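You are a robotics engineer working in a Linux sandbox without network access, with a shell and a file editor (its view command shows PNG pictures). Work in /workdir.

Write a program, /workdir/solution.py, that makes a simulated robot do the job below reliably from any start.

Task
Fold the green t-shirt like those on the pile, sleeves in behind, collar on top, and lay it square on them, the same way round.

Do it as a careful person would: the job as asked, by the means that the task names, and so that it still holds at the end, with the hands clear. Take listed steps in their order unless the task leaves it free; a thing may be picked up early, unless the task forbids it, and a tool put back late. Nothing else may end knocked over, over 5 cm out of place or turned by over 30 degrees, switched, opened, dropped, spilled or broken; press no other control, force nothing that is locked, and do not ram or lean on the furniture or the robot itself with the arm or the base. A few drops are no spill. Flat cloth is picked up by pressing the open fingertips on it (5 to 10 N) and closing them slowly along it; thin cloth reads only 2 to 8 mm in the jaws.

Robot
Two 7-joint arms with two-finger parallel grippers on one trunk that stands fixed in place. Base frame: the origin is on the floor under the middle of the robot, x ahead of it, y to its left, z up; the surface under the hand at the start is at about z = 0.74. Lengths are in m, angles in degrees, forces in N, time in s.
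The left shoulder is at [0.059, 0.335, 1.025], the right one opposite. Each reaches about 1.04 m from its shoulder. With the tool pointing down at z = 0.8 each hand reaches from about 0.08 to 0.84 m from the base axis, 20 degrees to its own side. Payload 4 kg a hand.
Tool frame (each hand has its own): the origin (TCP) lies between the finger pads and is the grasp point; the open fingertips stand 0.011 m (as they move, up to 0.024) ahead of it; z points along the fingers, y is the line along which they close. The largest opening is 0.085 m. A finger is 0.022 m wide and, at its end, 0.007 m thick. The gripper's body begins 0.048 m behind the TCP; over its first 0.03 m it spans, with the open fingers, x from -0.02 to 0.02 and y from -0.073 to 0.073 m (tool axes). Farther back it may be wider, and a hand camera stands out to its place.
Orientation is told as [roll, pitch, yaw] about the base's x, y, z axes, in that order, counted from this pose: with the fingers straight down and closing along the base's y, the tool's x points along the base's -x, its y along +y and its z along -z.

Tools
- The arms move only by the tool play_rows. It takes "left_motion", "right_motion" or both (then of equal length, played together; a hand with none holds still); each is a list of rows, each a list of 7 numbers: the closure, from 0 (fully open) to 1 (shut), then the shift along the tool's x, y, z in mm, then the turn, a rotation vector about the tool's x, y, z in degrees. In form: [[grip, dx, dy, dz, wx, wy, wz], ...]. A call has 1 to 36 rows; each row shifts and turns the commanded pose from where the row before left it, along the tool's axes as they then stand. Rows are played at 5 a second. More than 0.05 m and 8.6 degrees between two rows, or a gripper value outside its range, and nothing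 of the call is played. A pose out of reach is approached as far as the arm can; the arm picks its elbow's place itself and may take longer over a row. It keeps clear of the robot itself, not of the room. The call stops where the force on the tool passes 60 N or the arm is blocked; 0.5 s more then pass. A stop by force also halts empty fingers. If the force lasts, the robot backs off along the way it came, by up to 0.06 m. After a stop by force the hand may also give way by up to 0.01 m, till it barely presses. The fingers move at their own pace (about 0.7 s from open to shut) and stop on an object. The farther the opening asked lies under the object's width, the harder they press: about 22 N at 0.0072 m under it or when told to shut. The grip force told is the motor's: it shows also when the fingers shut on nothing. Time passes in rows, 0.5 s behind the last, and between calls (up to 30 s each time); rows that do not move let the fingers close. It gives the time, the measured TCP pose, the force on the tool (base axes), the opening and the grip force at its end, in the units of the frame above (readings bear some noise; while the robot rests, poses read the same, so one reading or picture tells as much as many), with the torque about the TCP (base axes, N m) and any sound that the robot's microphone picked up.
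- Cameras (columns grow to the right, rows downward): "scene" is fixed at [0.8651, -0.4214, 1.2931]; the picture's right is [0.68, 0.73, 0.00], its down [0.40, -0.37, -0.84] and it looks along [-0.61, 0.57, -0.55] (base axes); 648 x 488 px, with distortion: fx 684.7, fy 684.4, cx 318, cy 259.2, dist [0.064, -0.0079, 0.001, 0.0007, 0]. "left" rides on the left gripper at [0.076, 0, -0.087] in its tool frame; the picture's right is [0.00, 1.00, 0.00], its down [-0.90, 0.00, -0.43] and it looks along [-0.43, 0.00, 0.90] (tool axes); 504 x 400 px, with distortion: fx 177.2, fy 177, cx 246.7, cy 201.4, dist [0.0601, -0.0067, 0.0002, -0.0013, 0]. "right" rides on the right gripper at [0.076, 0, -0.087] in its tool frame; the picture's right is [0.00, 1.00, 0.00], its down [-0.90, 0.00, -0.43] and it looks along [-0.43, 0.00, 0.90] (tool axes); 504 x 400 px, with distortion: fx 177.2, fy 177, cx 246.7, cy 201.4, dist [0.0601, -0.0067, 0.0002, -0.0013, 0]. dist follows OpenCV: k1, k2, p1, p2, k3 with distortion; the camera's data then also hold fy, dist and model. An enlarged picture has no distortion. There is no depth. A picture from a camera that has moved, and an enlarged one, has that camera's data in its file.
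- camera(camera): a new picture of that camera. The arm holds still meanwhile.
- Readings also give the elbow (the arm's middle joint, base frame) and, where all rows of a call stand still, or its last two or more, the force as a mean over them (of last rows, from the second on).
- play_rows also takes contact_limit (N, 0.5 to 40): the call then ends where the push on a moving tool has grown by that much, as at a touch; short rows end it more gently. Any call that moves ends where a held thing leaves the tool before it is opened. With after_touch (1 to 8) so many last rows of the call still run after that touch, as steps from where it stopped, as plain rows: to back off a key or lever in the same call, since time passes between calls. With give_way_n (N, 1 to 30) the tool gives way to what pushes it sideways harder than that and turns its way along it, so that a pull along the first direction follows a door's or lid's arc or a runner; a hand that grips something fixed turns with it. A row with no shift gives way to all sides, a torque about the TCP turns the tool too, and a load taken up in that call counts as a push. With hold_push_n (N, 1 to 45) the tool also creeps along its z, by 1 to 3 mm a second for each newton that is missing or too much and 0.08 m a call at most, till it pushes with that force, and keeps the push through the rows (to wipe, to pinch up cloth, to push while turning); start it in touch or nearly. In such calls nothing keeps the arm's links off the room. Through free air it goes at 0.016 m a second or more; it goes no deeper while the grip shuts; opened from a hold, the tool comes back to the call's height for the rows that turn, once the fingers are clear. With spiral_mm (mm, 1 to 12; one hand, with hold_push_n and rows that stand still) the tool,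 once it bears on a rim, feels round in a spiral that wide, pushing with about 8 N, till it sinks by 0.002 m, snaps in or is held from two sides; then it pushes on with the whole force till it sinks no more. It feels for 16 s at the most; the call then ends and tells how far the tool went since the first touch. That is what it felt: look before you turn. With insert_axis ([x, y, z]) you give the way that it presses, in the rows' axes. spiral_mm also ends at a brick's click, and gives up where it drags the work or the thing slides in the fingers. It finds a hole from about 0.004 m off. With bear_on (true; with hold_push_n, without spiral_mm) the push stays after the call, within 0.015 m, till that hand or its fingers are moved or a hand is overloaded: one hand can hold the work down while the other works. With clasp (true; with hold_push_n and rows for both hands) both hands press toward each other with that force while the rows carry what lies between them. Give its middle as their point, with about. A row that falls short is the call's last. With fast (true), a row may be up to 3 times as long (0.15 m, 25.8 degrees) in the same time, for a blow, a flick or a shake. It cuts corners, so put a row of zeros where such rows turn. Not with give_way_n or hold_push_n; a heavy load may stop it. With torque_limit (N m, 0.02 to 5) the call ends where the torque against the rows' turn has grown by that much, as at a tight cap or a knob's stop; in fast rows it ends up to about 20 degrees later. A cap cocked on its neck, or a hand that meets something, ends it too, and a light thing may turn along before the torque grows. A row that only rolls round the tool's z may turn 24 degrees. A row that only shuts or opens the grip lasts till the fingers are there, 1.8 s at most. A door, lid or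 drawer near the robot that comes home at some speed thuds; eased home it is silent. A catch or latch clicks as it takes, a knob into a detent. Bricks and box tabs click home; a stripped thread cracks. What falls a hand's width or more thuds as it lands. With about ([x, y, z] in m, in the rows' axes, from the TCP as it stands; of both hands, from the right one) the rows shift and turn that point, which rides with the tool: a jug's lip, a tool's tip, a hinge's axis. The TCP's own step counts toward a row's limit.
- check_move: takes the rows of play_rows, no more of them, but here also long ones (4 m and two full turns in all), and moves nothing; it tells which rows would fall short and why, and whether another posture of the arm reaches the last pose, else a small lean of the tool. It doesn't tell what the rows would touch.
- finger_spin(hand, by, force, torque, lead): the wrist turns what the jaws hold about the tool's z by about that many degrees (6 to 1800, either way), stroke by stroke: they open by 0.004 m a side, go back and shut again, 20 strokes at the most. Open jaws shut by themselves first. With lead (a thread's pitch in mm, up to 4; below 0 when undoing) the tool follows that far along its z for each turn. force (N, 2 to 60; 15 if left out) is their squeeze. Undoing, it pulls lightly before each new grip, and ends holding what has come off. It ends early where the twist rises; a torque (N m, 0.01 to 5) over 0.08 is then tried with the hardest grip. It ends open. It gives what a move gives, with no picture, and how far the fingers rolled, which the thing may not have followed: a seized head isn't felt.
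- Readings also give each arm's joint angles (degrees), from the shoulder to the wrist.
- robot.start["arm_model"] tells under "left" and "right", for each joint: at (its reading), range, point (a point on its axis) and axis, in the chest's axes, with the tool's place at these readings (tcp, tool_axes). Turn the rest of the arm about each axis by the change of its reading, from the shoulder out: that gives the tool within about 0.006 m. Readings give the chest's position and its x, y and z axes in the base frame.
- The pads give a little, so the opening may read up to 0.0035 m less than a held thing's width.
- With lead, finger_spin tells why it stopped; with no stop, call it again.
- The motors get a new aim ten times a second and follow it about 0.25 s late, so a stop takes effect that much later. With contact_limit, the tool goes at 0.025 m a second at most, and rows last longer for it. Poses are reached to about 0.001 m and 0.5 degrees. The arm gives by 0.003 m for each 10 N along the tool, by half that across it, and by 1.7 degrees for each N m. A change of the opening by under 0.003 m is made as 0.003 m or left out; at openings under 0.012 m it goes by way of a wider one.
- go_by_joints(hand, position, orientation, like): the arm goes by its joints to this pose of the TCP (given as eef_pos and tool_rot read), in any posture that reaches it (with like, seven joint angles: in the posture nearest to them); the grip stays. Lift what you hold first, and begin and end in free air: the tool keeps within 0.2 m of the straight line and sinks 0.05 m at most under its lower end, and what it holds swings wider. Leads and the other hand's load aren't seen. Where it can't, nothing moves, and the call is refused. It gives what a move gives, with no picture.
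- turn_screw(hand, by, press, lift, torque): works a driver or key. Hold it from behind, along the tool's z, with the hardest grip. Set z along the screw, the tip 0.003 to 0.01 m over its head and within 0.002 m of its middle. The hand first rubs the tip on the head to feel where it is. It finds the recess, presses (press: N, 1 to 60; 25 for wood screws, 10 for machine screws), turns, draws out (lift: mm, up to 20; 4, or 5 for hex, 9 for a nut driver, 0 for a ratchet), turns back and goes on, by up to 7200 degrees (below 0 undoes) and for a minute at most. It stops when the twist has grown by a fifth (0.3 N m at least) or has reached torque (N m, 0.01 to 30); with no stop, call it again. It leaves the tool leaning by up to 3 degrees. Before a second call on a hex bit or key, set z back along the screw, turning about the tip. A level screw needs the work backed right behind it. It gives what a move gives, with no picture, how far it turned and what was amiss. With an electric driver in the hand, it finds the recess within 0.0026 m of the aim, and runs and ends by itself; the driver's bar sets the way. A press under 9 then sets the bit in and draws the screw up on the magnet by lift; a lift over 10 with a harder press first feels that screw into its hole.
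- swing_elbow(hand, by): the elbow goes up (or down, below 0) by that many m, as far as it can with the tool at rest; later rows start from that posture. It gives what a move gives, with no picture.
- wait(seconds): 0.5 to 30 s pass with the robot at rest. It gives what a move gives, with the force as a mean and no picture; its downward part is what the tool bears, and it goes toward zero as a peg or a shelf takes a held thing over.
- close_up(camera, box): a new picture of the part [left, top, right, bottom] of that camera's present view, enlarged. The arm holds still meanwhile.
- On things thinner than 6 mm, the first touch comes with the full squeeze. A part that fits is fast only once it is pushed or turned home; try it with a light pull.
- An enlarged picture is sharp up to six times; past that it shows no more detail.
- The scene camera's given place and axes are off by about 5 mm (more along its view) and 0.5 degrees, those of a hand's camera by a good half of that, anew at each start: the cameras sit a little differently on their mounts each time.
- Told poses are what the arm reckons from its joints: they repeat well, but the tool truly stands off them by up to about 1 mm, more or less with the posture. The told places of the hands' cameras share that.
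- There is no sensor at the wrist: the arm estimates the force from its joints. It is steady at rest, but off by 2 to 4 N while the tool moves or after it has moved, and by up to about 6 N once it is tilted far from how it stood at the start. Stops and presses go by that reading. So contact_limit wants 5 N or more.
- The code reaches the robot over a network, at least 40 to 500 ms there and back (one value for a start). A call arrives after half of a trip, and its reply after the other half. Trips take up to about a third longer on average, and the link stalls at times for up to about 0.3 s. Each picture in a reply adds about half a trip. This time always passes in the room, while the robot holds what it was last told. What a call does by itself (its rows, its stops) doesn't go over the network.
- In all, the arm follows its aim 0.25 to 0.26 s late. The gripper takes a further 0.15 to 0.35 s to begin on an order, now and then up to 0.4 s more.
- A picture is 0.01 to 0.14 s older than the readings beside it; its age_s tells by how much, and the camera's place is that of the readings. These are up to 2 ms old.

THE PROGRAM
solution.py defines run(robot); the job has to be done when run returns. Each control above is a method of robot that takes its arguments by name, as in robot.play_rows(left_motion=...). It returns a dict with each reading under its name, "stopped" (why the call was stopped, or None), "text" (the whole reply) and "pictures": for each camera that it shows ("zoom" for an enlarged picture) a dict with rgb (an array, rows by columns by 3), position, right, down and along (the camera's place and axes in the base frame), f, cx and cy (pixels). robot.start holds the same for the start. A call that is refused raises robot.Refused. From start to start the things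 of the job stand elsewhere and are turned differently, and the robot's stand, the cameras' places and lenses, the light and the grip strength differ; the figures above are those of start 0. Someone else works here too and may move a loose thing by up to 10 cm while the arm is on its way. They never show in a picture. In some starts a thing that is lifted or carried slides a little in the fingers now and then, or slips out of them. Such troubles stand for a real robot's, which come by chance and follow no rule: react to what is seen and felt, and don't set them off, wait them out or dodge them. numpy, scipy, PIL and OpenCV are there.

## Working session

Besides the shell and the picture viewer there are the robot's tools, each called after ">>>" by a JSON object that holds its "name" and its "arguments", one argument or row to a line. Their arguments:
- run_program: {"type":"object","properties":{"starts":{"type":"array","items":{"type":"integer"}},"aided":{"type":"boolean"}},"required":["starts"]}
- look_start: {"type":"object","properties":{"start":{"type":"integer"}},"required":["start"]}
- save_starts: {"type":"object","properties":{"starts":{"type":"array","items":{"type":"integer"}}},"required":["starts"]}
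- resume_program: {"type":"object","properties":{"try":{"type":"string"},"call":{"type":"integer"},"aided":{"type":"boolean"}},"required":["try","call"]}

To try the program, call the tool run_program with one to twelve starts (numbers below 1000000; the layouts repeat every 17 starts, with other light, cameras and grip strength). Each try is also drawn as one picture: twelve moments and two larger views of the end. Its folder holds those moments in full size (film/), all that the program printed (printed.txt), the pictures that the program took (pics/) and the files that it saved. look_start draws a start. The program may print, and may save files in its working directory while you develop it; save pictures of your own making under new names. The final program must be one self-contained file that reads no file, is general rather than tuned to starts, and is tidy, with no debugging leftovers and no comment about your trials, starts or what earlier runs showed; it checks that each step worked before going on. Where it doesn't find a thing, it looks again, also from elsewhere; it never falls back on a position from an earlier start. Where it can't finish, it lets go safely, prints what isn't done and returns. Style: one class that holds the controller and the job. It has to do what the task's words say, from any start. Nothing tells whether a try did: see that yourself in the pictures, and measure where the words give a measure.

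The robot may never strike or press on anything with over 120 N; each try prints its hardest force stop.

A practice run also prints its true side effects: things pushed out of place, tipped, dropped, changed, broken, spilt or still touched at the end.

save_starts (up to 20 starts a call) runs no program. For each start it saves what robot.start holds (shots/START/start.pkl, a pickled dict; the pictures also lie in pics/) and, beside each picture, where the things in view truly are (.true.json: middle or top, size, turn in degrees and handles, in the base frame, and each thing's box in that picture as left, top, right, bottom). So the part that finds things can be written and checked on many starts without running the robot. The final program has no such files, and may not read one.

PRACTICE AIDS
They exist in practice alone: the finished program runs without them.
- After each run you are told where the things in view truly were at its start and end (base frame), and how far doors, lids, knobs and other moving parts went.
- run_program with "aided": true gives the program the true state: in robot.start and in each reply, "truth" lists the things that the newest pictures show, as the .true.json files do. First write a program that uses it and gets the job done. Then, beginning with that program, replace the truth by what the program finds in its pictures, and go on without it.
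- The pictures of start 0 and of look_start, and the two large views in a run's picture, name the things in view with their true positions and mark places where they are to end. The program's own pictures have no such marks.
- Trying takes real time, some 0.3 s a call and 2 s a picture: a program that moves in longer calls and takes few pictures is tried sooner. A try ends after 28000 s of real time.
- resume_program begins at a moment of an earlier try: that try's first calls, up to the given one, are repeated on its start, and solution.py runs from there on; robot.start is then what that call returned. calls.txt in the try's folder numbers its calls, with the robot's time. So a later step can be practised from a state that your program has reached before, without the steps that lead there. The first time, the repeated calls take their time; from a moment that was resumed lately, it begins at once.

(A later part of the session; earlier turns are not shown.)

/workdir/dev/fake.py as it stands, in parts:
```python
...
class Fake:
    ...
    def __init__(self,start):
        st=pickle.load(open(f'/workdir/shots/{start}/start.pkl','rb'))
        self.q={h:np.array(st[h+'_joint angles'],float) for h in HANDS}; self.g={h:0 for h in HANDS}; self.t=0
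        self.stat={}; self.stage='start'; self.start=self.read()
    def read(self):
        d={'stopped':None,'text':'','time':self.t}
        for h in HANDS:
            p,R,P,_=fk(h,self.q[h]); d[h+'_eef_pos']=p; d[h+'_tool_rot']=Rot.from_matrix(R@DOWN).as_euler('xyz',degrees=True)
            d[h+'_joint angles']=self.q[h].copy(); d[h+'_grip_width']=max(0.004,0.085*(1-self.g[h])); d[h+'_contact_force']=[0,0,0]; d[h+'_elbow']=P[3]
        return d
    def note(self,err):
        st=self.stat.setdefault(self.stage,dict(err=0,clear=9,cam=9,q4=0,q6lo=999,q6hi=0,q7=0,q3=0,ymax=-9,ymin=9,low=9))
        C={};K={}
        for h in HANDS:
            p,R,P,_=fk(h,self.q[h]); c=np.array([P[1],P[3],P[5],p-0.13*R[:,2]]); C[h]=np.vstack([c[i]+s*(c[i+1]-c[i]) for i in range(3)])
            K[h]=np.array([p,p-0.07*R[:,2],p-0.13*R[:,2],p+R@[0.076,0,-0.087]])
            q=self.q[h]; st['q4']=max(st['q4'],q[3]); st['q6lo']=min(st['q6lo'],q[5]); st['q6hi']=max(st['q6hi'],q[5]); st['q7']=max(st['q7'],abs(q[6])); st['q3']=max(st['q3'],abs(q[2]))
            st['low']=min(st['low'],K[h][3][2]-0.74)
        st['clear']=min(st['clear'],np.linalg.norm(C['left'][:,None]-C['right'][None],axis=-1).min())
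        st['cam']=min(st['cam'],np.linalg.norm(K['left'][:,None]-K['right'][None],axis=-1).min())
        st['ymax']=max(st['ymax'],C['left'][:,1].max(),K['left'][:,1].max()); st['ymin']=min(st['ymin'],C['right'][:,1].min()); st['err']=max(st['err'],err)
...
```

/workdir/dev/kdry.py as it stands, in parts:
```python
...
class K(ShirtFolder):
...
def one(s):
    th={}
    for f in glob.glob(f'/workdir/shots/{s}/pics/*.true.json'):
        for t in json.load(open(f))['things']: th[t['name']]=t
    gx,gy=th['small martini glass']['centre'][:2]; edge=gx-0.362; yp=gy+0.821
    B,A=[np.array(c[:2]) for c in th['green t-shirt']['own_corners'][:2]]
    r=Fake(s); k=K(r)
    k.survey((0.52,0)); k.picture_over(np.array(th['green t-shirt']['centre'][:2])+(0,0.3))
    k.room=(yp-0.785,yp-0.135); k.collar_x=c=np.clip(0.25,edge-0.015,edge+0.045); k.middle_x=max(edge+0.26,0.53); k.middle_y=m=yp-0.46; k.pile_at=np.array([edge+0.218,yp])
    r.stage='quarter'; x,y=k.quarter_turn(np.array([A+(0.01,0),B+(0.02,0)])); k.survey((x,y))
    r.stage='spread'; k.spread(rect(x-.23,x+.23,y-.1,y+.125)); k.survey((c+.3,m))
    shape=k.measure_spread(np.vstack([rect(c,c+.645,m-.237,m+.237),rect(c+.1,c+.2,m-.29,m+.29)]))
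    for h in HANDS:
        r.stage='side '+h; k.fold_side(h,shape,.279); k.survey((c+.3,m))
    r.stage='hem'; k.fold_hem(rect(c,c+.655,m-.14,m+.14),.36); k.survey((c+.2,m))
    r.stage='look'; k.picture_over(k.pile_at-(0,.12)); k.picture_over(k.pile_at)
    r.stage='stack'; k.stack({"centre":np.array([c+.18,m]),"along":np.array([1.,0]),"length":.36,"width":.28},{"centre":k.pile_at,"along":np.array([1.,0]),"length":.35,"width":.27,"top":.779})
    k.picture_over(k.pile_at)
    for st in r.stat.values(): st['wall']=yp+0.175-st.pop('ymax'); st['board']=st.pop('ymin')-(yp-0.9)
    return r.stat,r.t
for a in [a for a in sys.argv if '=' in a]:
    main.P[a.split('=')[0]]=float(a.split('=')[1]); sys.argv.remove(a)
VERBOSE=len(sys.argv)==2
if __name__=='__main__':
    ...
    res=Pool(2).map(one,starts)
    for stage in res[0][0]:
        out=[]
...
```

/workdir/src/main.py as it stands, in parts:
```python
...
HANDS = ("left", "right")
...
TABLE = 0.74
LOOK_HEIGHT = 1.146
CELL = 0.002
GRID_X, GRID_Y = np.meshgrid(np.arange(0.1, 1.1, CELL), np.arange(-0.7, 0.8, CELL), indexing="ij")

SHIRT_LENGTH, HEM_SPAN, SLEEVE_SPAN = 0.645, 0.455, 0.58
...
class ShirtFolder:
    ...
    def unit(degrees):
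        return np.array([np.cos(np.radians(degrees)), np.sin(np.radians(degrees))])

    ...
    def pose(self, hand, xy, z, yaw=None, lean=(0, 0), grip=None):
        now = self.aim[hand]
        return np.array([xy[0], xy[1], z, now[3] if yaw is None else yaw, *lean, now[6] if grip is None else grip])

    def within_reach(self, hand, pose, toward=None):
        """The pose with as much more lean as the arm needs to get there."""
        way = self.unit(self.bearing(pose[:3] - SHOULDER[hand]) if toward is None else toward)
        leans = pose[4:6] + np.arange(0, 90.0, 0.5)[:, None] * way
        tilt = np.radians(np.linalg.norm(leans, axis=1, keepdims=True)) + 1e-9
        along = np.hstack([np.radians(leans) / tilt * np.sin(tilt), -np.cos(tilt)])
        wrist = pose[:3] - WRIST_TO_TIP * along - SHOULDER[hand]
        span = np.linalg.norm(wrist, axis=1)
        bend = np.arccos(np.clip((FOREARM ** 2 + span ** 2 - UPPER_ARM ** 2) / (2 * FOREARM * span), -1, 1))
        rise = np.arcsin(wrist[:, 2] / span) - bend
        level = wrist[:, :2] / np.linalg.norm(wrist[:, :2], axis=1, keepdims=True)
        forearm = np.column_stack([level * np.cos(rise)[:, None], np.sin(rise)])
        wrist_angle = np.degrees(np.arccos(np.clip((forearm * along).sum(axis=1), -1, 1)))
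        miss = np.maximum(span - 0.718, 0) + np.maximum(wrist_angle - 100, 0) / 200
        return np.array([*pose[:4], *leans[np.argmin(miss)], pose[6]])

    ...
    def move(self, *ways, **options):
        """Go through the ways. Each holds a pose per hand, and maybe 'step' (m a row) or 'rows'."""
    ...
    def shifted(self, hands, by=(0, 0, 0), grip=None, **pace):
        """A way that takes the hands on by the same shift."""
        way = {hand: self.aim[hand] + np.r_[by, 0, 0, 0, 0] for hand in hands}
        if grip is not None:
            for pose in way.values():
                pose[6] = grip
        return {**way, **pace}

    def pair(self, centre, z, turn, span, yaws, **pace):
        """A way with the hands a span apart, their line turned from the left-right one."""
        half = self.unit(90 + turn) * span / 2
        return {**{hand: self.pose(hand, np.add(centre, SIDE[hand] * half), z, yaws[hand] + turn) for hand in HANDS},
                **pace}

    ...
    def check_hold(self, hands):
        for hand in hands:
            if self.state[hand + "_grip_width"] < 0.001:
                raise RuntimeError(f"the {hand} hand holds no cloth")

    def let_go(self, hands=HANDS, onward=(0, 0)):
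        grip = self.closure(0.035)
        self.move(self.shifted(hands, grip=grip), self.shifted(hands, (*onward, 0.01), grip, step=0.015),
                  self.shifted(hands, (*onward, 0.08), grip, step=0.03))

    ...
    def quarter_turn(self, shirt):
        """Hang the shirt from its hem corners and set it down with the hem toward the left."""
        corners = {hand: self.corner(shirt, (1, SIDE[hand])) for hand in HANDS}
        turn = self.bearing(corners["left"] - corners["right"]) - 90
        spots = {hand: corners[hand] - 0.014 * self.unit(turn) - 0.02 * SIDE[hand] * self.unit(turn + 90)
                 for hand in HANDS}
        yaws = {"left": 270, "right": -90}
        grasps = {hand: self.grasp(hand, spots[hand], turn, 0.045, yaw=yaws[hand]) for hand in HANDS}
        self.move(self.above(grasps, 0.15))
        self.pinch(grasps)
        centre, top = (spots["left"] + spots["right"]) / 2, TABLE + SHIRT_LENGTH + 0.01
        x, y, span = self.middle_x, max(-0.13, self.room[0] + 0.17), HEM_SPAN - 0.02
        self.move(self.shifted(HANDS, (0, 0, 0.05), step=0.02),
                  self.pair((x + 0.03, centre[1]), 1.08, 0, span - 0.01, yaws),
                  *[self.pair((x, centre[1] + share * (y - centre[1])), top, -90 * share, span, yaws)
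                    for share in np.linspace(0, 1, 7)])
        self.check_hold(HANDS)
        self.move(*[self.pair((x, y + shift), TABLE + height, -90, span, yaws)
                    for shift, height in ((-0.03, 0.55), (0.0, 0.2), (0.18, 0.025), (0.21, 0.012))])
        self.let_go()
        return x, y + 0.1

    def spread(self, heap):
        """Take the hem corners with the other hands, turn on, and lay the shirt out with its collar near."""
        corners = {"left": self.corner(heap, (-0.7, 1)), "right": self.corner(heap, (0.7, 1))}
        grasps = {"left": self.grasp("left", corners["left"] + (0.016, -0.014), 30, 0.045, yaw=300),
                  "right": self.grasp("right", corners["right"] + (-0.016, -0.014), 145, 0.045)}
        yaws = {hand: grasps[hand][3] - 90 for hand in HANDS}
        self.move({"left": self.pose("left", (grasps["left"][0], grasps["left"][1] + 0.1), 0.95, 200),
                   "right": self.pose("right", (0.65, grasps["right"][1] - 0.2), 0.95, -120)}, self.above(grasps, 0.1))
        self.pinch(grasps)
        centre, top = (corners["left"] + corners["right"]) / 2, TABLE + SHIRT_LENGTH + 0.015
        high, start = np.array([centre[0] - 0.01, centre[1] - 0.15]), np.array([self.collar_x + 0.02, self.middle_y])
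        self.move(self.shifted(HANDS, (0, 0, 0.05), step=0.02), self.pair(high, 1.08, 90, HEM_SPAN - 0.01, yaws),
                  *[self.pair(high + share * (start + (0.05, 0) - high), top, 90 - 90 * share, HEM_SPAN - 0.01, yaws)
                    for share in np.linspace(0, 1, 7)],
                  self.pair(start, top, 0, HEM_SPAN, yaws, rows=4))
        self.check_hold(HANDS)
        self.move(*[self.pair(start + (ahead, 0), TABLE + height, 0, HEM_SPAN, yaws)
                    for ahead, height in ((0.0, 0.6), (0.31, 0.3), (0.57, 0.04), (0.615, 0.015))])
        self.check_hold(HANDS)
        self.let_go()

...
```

```bash
cd /workdir && python3 - <<'EOF'
s=open('src/main.py').read()
s=s.replace('''        leans = pose[4:6] + np.arange(0, 90.0, 0.5)[:, None] * way
''','''        extra = np.arange(-30, 90.0, 0.5)
        leans = pose[4:6] + extra[:, None] * way
''')
s=s.replace('''        miss = np.maximum(span - 0.718, 0) + np.maximum(wrist_angle - 100, 0) / 200
        return np.array([*pose[:4], *leans[np.argmin(miss)], pose[6]])''','''        miss = np.abs(span - np.clip(span, 0.28, 0.718)) + np.maximum(wrist_angle - 100, 0) / 200
        return np.array([*pose[:4], *leans[np.argmin(miss + 1e-5 * np.abs(extra))], pose[6]])''')
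s=s.replace("The pose with as much more lean as the arm needs","The pose with its lean changed as far as the arm needs")
open('src/main.py','w').write(s)
f=open('dev/fake.py').read()
f=f.replace("        st['cam']=min(","        self.trace.append((self.stage,round(self.t,1),round(np.linalg.norm(C['left'][:,None]-C['right'][None],axis=-1).min(),3),*[(np.round(K[h][0],2).tolist(),np.round(self.q[h]).astype(int).tolist()) for h in HANDS]))\n        st['cam']=min(")
f=f.replace("self.stat={};","self.stat={}; self.trace=[];")
open('dev/fake.py','w').write(f)
k=open('dev/kdry.py').read()
k=k.replace("    return r.stat,r.t","    if TRACE:\n        for t in [t for t in r.trace if t[0]==TRACE][::4]: print(*t[1:])\n    return r.stat,r.t")
k=k.replace("VERBOSE=len(sys.argv)==2","TRACE=None\nif sys.argv[-1][0]=='@': TRACE=sys.argv.pop()[1:].replace('_',' ')\nVERBOSE=False")
k=k.replace("    for stage in res[0][0]:","    for stage in ([TRACE] if TRACE else res[0][0]):")
open('dev/kdry.py','w').write(k)
EOF
python3 dev/kdry.py 12 @quarter | tr -d ',' | sed -n '7,20p'; python3 dev/kdry.py 6 @spread | tr -d ','| head -26; python3 dev/kdry.py | grep stack; for s in 7 2 16; do grep -A2 "^move t=" runs/013_start$s/log.txt | sed 's/F \[[^]]*\] w[0-9.]*//; s/real=[0-9]*//' | grep -A4 "L \[0\.[23].* 1\.[34]" | grep -v move; done
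```

```text
18.0 0.384 ([0.75 0.24 0.8] [11 68 15 34 -14 78 -92]) ([0.75 -0.14 0.8] [13 71 -12 28 11 80 71])
18.8 0.399 ([0.69 0.25 0.93] [13 51 15 49 -12 81 -91]) ([0.69 -0.15 0.93] [12 55 -13 41 10 84 69])
19.6 0.42 ([0.61 0.26 1.07] [14 36 16 53 -9 93 -91]) ([0.61 -0.16 1.07] [12 40 -14 45 9 95 68])
20.4 0.444 ([0.58 0.27 1.22] [15 23 17 46 -8 99 -92]) ([0.58 -0.16 1.22] [11 27 -15 41 8 100 68])
21.2 0.47 ([0.56 0.27 1.38] [16 14 18 35 -8 100 -93]) ([0.56 -0.17 1.38] [11 17 -16 31 8 99 69])
22.0 0.477 ([0.61 0.24 1.41] [15 18 16 27 -10 95 -81]) ([0.5 -0.19 1.41] [8 8 -15 37 4 99 55])
22.8 0.461 ([0.67 0.18 1.41] [18 22 13 27 -9 83 -66]) ([0.43 -0.18 1.41] [6 -1 -14 46 -1 99 34])
23.6 0.418 ([0.72 0.1 1.41] [22 27 10 27 -8 71 -52]) ([0.38 -0.16 1.41] [6 -6 -15 50 -6 100 11])
24.4 0.362 ([0.76 0.0 1.41] [27 32 7 27 -7 58 -38]) ([0.34 -0.13 1.41] [5 -7 -19 51 -9 101 -15])
26.8 0.299 ([0.76 -0.09 1.37] [32 36 5 29 -5 49 -29]) ([0.34 -0.11 1.38] [5 -5 -25 54 -7 100 -34])
27.6 0.245 ([0.77 -0.1 1.22] [32 45 5 27 -5 59 -30]) ([0.35 -0.11 1.23] [9 4 -31 70 3 100 -39])
28.4 0.222 ([0.77 -0.09 1.05] [31 54 5 29 -5 63 -29]) ([0.35 -0.1 1.05] [12 11 -33 95 6 76 -46])
29.2 0.194 ([0.78 -0.03 0.9] [27 64 5 29 -5 68 -25]) ([0.35 -0.03 0.91] [25 27 -30 104 17 54 -62])
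30.0 0.142 ([0.78 0.09 0.79] [19 73 5 27 -5 72 -17]) ([0.35 0.09 0.79] [41 47 -24 92 24 46 -75])
33.1 0.395 ([0.52 0.17 1.16] [9 25 -18 56 8 99 58]) ([0.54 -0.22 1.16] [8 25 -9 55 4 100 73])
33.9 0.382 ([0.45 0.17 1.1] [12 16 -13 78 4 86 26]) ([0.57 -0.19 1.1] [12 31 -7 54 4 95 62])
34.7 0.388 ([0.39 0.18 1.04] [16 9 -10 97 2 74 -7]) ([0.61 -0.16 1.04] [15 38 -5 52 3 90 52])
35.5 0.397 ([0.33 0.18 0.99] [20 5 -9 113 1 62 -42]) ([0.64 -0.13 0.99] [18 46 -3 48 2 86 42])
36.3 0.365 ([0.32 0.16 0.95] [26 8 -9 118 2 54 -79]) ([0.67 -0.07 0.95] [21 52 -3 42 0 82 36])
37.1 0.318 ([0.32 0.13 0.91] [33 13 -6 119 2 48 -114]) ([0.7 -0.01 0.92] [23 58 -3 36 -1 78 32])
37.9 0.273 ([0.32 0.09 0.88] [42 19 -1 119 0 42 -147]) ([0.73 0.05 0.88] [26 65 -4 28 -3 74 29])
39.5 0.254 ([0.32 0.08 0.81] [46 28 3 121 -2 30 -162]) ([0.74 0.08 0.82] [27 71 -4 28 -4 66 28])
41.1 0.257 ([0.32 0.08 0.77] [46 35 2 123 -3 22 -161]) ([0.74 0.08 0.77] [27 74 -4 29 -4 62 29])
41.9 0.257 ([0.32 0.08 0.77] [46 35 2 123 -3 22 -161]) ([0.74 0.08 0.77] [27 74 -4 29 -4 62 29])
43.5 0.244 ([0.31 0.06 0.86] [49 24 3 117 -2 39 -164]) ([0.74 0.06 0.86] [26 68 -4 28 -3 69 28])
44.3 0.207 ([0.3 -0.01 1.0] [56 17 3 95 -1 68 -173]) ([0.74 -0.01 1.0] [23 56 -3 29 -1 79 31])
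45.1 0.173 ([0.3 -0.06 1.14] [66 19 13 65 -4 96 -175]) ([0.73 -0.06 1.14] [21 44 -1 28 1 83 33])
45.9 0.224 ([0.29 -0.05 1.3] [74 9 22 53 -5 99 -175]) ([0.73 -0.06 1.3] [21 34 -2 28 1 76 33])
46.7 0.288 ([0.28 -0.02 1.42] [90 1 36 43 -3 100 -171]) ([0.71 -0.08 1.41] [20 27 -1 27 0 71 29])
47.5 0.387 ([0.26 0.05 1.42] [97 -11 25 53 15 101 -159]) ([0.65 -0.15 1.42] [17 22 1 26 -2 85 13])
48.3 0.469 ([0.25 0.12 1.42] [99 -19 16 58 27 105 -142]) ([0.56 -0.21 1.42] [15 15 4 28 -3 99 -3])
49.1 0.511 ([0.27 0.17 1.42] [102 -23 14 60 37 109 -118]) ([0.44 -0.25 1.42] [17 -2 5 46 -1 100 -25])
49.9 0.52 ([0.31 0.2 1.42] [108 -23 19 59 44 112 -91]) ([0.31 -0.26 1.42] [15 -20 1 61 -2 100 -50])
51.5 0.544 ([0.26 0.2 1.42] [105 -26 7 63 43 114 -99]) ([0.25 -0.27 1.42] [15 -27 1 64 -3 101 -51])
53.1 0.494 ([0.32 0.2 1.3] [115 -25 39 73 33 110 -91]) ([0.32 -0.26 1.3] [15 -15 1 74 0 100 -49])
53.9 0.457 ([0.46 0.19 1.18] [152 -31 91 67 34 108 -78]) ([0.46 -0.26 1.18] [13 12 5 68 -1 100 -44])
54.7 0.455 ([0.58 0.19 1.06] [163 -48 103 61 47 100 -73]) ([0.58 -0.26 1.06] [10 30 5 63 -3 87 -40])
55.5 0.455 ([0.7 0.19 0.95] [173 -64 111 42 57 97 -62]) ([0.7 -0.26 0.95] [8 51 6 45 -4 84 -39])
56.3 0.471 ([0.8 0.2 0.83] [173 -82 88 37 90 87 -60]) ([0.81 -0.26 0.83] [6 69 6 28 -6 75 -39])
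57.9 0.473 ([0.87 0.2 0.78] [173 -87 94 36 92 69 -60]) ([0.88 -0.26 0.78] [6 75 6 27 -6 58 -38])
stack      err 0.000(6) clear 0.168(16) cam 0.099(16) q4 138(2) q6lo -4(12) q6hi 101(12) q7 157(16) q3 85(12) wall 0.085(2) low 0.093(12)
     L [0.27  0.097 1.399] [210  25 -28]  [103 -17  20  57  27 104 -97]
     R [ 0.271 -0.358  1.4  ] [-215   39   -4]  [-57 -25   1  62 -32 113   2]
     L [0.883 0.096 0.812] [210  25  -7]  [ 26  74  49  30 -53  60 -31]
     R [ 0.882 -0.358  0.812] [-215   20   -1]  [ -8  73 -35  26  37  65 -42]
     L [0.27  0.296 1.4  ] [210  39  -7]  [ 61 -27   1  62  32 112 -69]
     R [ 0.271 -0.159  1.401] [-215   30   25]  [  8 -21  -5  61 -18 102 -59]
     L [0.883 0.293 0.814] [210  20  -1]  [ 11  73  46  28 -48  68 -21]
     R [ 0.881 -0.158  0.812] [-215   23    5]  [  9  71 -11  28  12  58 -50]
```

```bash
cd /workdir && python3 - <<'EOF'
s=open('src/main.py').read()
old=s[s.index("        self.move(self.shifted(HANDS, (0, 0, 0.05), step=0.02),\n                  self.pair((x + 0.03"):s.index("        self.let_go()\n        return x, y + 0.1")]
new='''        self.move(self.shifted(HANDS, (0, 0, 0.05), step=0.02),
                  self.pair((TURN_X, centre[1]), 1.08, 0, span - 0.01, yaws),
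                  *[self.pair((TURN_X, centre[1] + share * (y - centre[1])), top, -90 * share, span, yaws)
                    for share in np.linspace(0, 1, 7)])
        self.check_hold(HANDS)
        ways = [self.pair((x, y + shift), TABLE + height, -90, span, yaws)
                for shift, height in ((-0.03, 0.55), (0.0, 0.2), (0.18, 0.025), (0.21, 0.012))]
        for way in ways[2:]:
            way["right"][4:6] = 15 * self.unit(55)
        self.move(*ways)
'''
s=s.replace(old,new)
s=s.replace('corners["left"] + (0.016, -0.014), 30, 0.045, yaw=300)','corners["left"] + (0.015, -0.014), 15, 0.045, yaw=285)')
old=s[s.index("        centre, top = (corners[\"left\"] + corners[\"right\"]) / 2"):s.index("        self.check_hold(HANDS)\n        self.move(*[self.pair(start + (ahead")]
new='''        top = TABLE + SHIRT_LENGTH + 0.015
        high, start = np.array([TURN_X, 0.03]), np.array([self.collar_x + 0.02, self.middle_y])
        self.move(self.shifted(HANDS, (0, 0, 0.05), step=0.02), self.pair(high, 1.08, 90, HEM_SPAN - 0.01, yaws),
                  *[self.pair(high + share * ((0.5, self.middle_y) - high), top, 90 - 90 * share, HEM_SPAN - 0.01, yaws)
                    for share in np.linspace(0, 1, 7)],
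                  self.pair(start + (0.05, 0), top, 0, HEM_SPAN, yaws, step=0.035), self.pair(start, top, 0, HEM_SPAN, yaws, rows=4))
'''
s=s.replace(old,new)
s=s.replace("LOOK_HEIGHT = 1.146\n","LOOK_HEIGHT = 1.146\nTURN_X = 0.61\n")
open('src/main.py','w').write(s)
EOF
python3 dev/kdry.py 7 12 2 16 0 9 6 1 3 4 8;  python3 dev/kdry.py 2 @stack | tr -d ','| tail -18
```

```text
start      err 0.000(16) clear 0.330(16) cam 0.243(7) q4 91(1) q6lo 73(6) q6hi 103(1) q7 156(12) q3 84(1) wall 0.166(7) low 0.348(9)
quarter    err 0.000(1) clear 0.198(12) cam 0.200(0) q4 121(2) q6lo 11(2) q6hi 107(3) q7 112(7) q3 73(3) wall 0.166(9) low 0.092(7)
spread     err 0.000(4) clear 0.192(0) cam 0.237(7) q4 128(16) q6lo 19(16) q6hi 106(16) q7 149(6) q3 59(12) wall 0.083(2) low 0.117(6)
side left  err 0.000(16) clear 0.195(16) cam 0.226(4) q4 126(9) q6lo 14(16) q6hi 117(4) q7 144(16) q3 98(8) wall 0.166(2) low 0.118(3)
side right err 0.000(8) clear 0.164(9) cam 0.226(3) q4 121(16) q6lo 9(9) q6hi 117(1) q7 147(9) q3 97(2) wall 0.166(2) low 0.130(7)
hem        err 0.000(7) clear 0.228(7) cam 0.097(4) q4 134(9) q6lo 23(2) q6hi 100(12) q7 125(7) q3 31(2) wall 0.166(7) low 0.143(9)
look       err 0.000(3) clear 0.412(1) cam 0.260(1) q4 83(2) q6lo 96(2) q6hi 100(7) q7 87(9) q3 21(2) wall 0.166(7) low 0.517(2)
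stack      err 0.000(6) clear 0.168(16) cam 0.099(8) q4 138(2) q6lo -4(12) q6hi 101(12) q7 157(16) q3 85(12) wall 0.084(1) low 0.093(12)
time [187, 191, 186, 192, 188, 185, 182, 184, 182, 187, 187]
170.3 0.222 ([0.56 0.32 1.19] [0 23 1 51 -3 100 90]) ([0.56 0.16 1.19] [38 41 2 28 -19 86 -129])
171.1 0.235 ([0.61 0.4 1.19] [-6 28 2 43 -1 99 98]) ([0.6 0.24 1.19] [40 45 1 29 -20 69 -128])
171.9 0.237 ([0.62 0.4 1.18] [-6 31 2 40 -2 99 97]) ([0.62 0.24 1.18] [39 46 1 29 -20 67 -127])
173.5 0.233 ([0.63 0.4 1.14] [-6 35 3 41 -2 99 97]) ([0.62 0.24 1.13] [39 48 1 29 -20 67 -127])
174.3 0.206 ([0.55 0.4 1.06] [-7 25 2 72 -1 83 99]) ([0.55 0.25 1.05] [44 52 3 28 -18 79 -133])
175.1 0.193 ([0.47 0.4 0.97] [-8 18 2 99 -1 63 100]) ([0.47 0.25 0.97] [50 48 3 51 -16 67 -134])
175.9 0.193 ([0.38 0.4 0.9] [-10 15 2 121 -1 45 103]) ([0.38 0.25 0.9] [57 43 2 73 -17 48 -136])
176.7 0.193 ([0.3 0.4 0.84] [-14 16 2 138 -1 26 107]) ([0.31 0.25 0.84] [63 44 1 86 -18 34 -139])
177.5 0.201 ([0.26 0.4 0.82] [-16 21 2 138 -1 30 110]) ([0.26 0.25 0.82] [68 43 1 91 -19 28 -142])
179.1 0.201 ([0.25 0.4 0.85] [-17 13 3 138 -1 37 110]) ([0.25 0.25 0.85] [70 40 3 91 -18 32 -144])
180.7 0.24 ([0.28 0.38 0.92] [-14 -1 0 133 0 48 104]) ([0.29 0.18 0.92] [65 30 6 92 -15 45 -141])
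181.5 0.333 ([0.35 0.35 0.97] [-9 3 -4 118 0 59 95]) ([0.37 0.04 0.97] [53 23 9 92 -11 60 -130])
182.3 0.427 ([0.42 0.33 1.02] [-5 9 -7 100 1 70 88]) ([0.45 -0.1 1.02] [40 21 14 85 -5 75 -115])
183.9 0.428 ([0.41 0.33 1.07] [-3 5 -4 96 0 79 59]) ([0.45 -0.1 1.02] [40 21 14 85 -5 75 -115])
184.7 0.43 ([0.39 0.33 1.12] [-2 3 -2 90 0 87 29]) ([0.45 -0.1 1.02] [40 21 14 85 -5 75 -115])
185.5 0.432 ([0.38 0.33 1.17] [-1 1 -1 83 0 96 -1]) ([0.45 -0.1 1.02] [40 21 14 85 -5 75 -115])
stack      err 0.000(2) clear 0.193(2) cam 0.099(2) q4 138(2) q6lo 26(2) q6hi 100(2) q7 146(2) q3 20(2) wall 0.085(2) low 0.093(2)
time [186]
```

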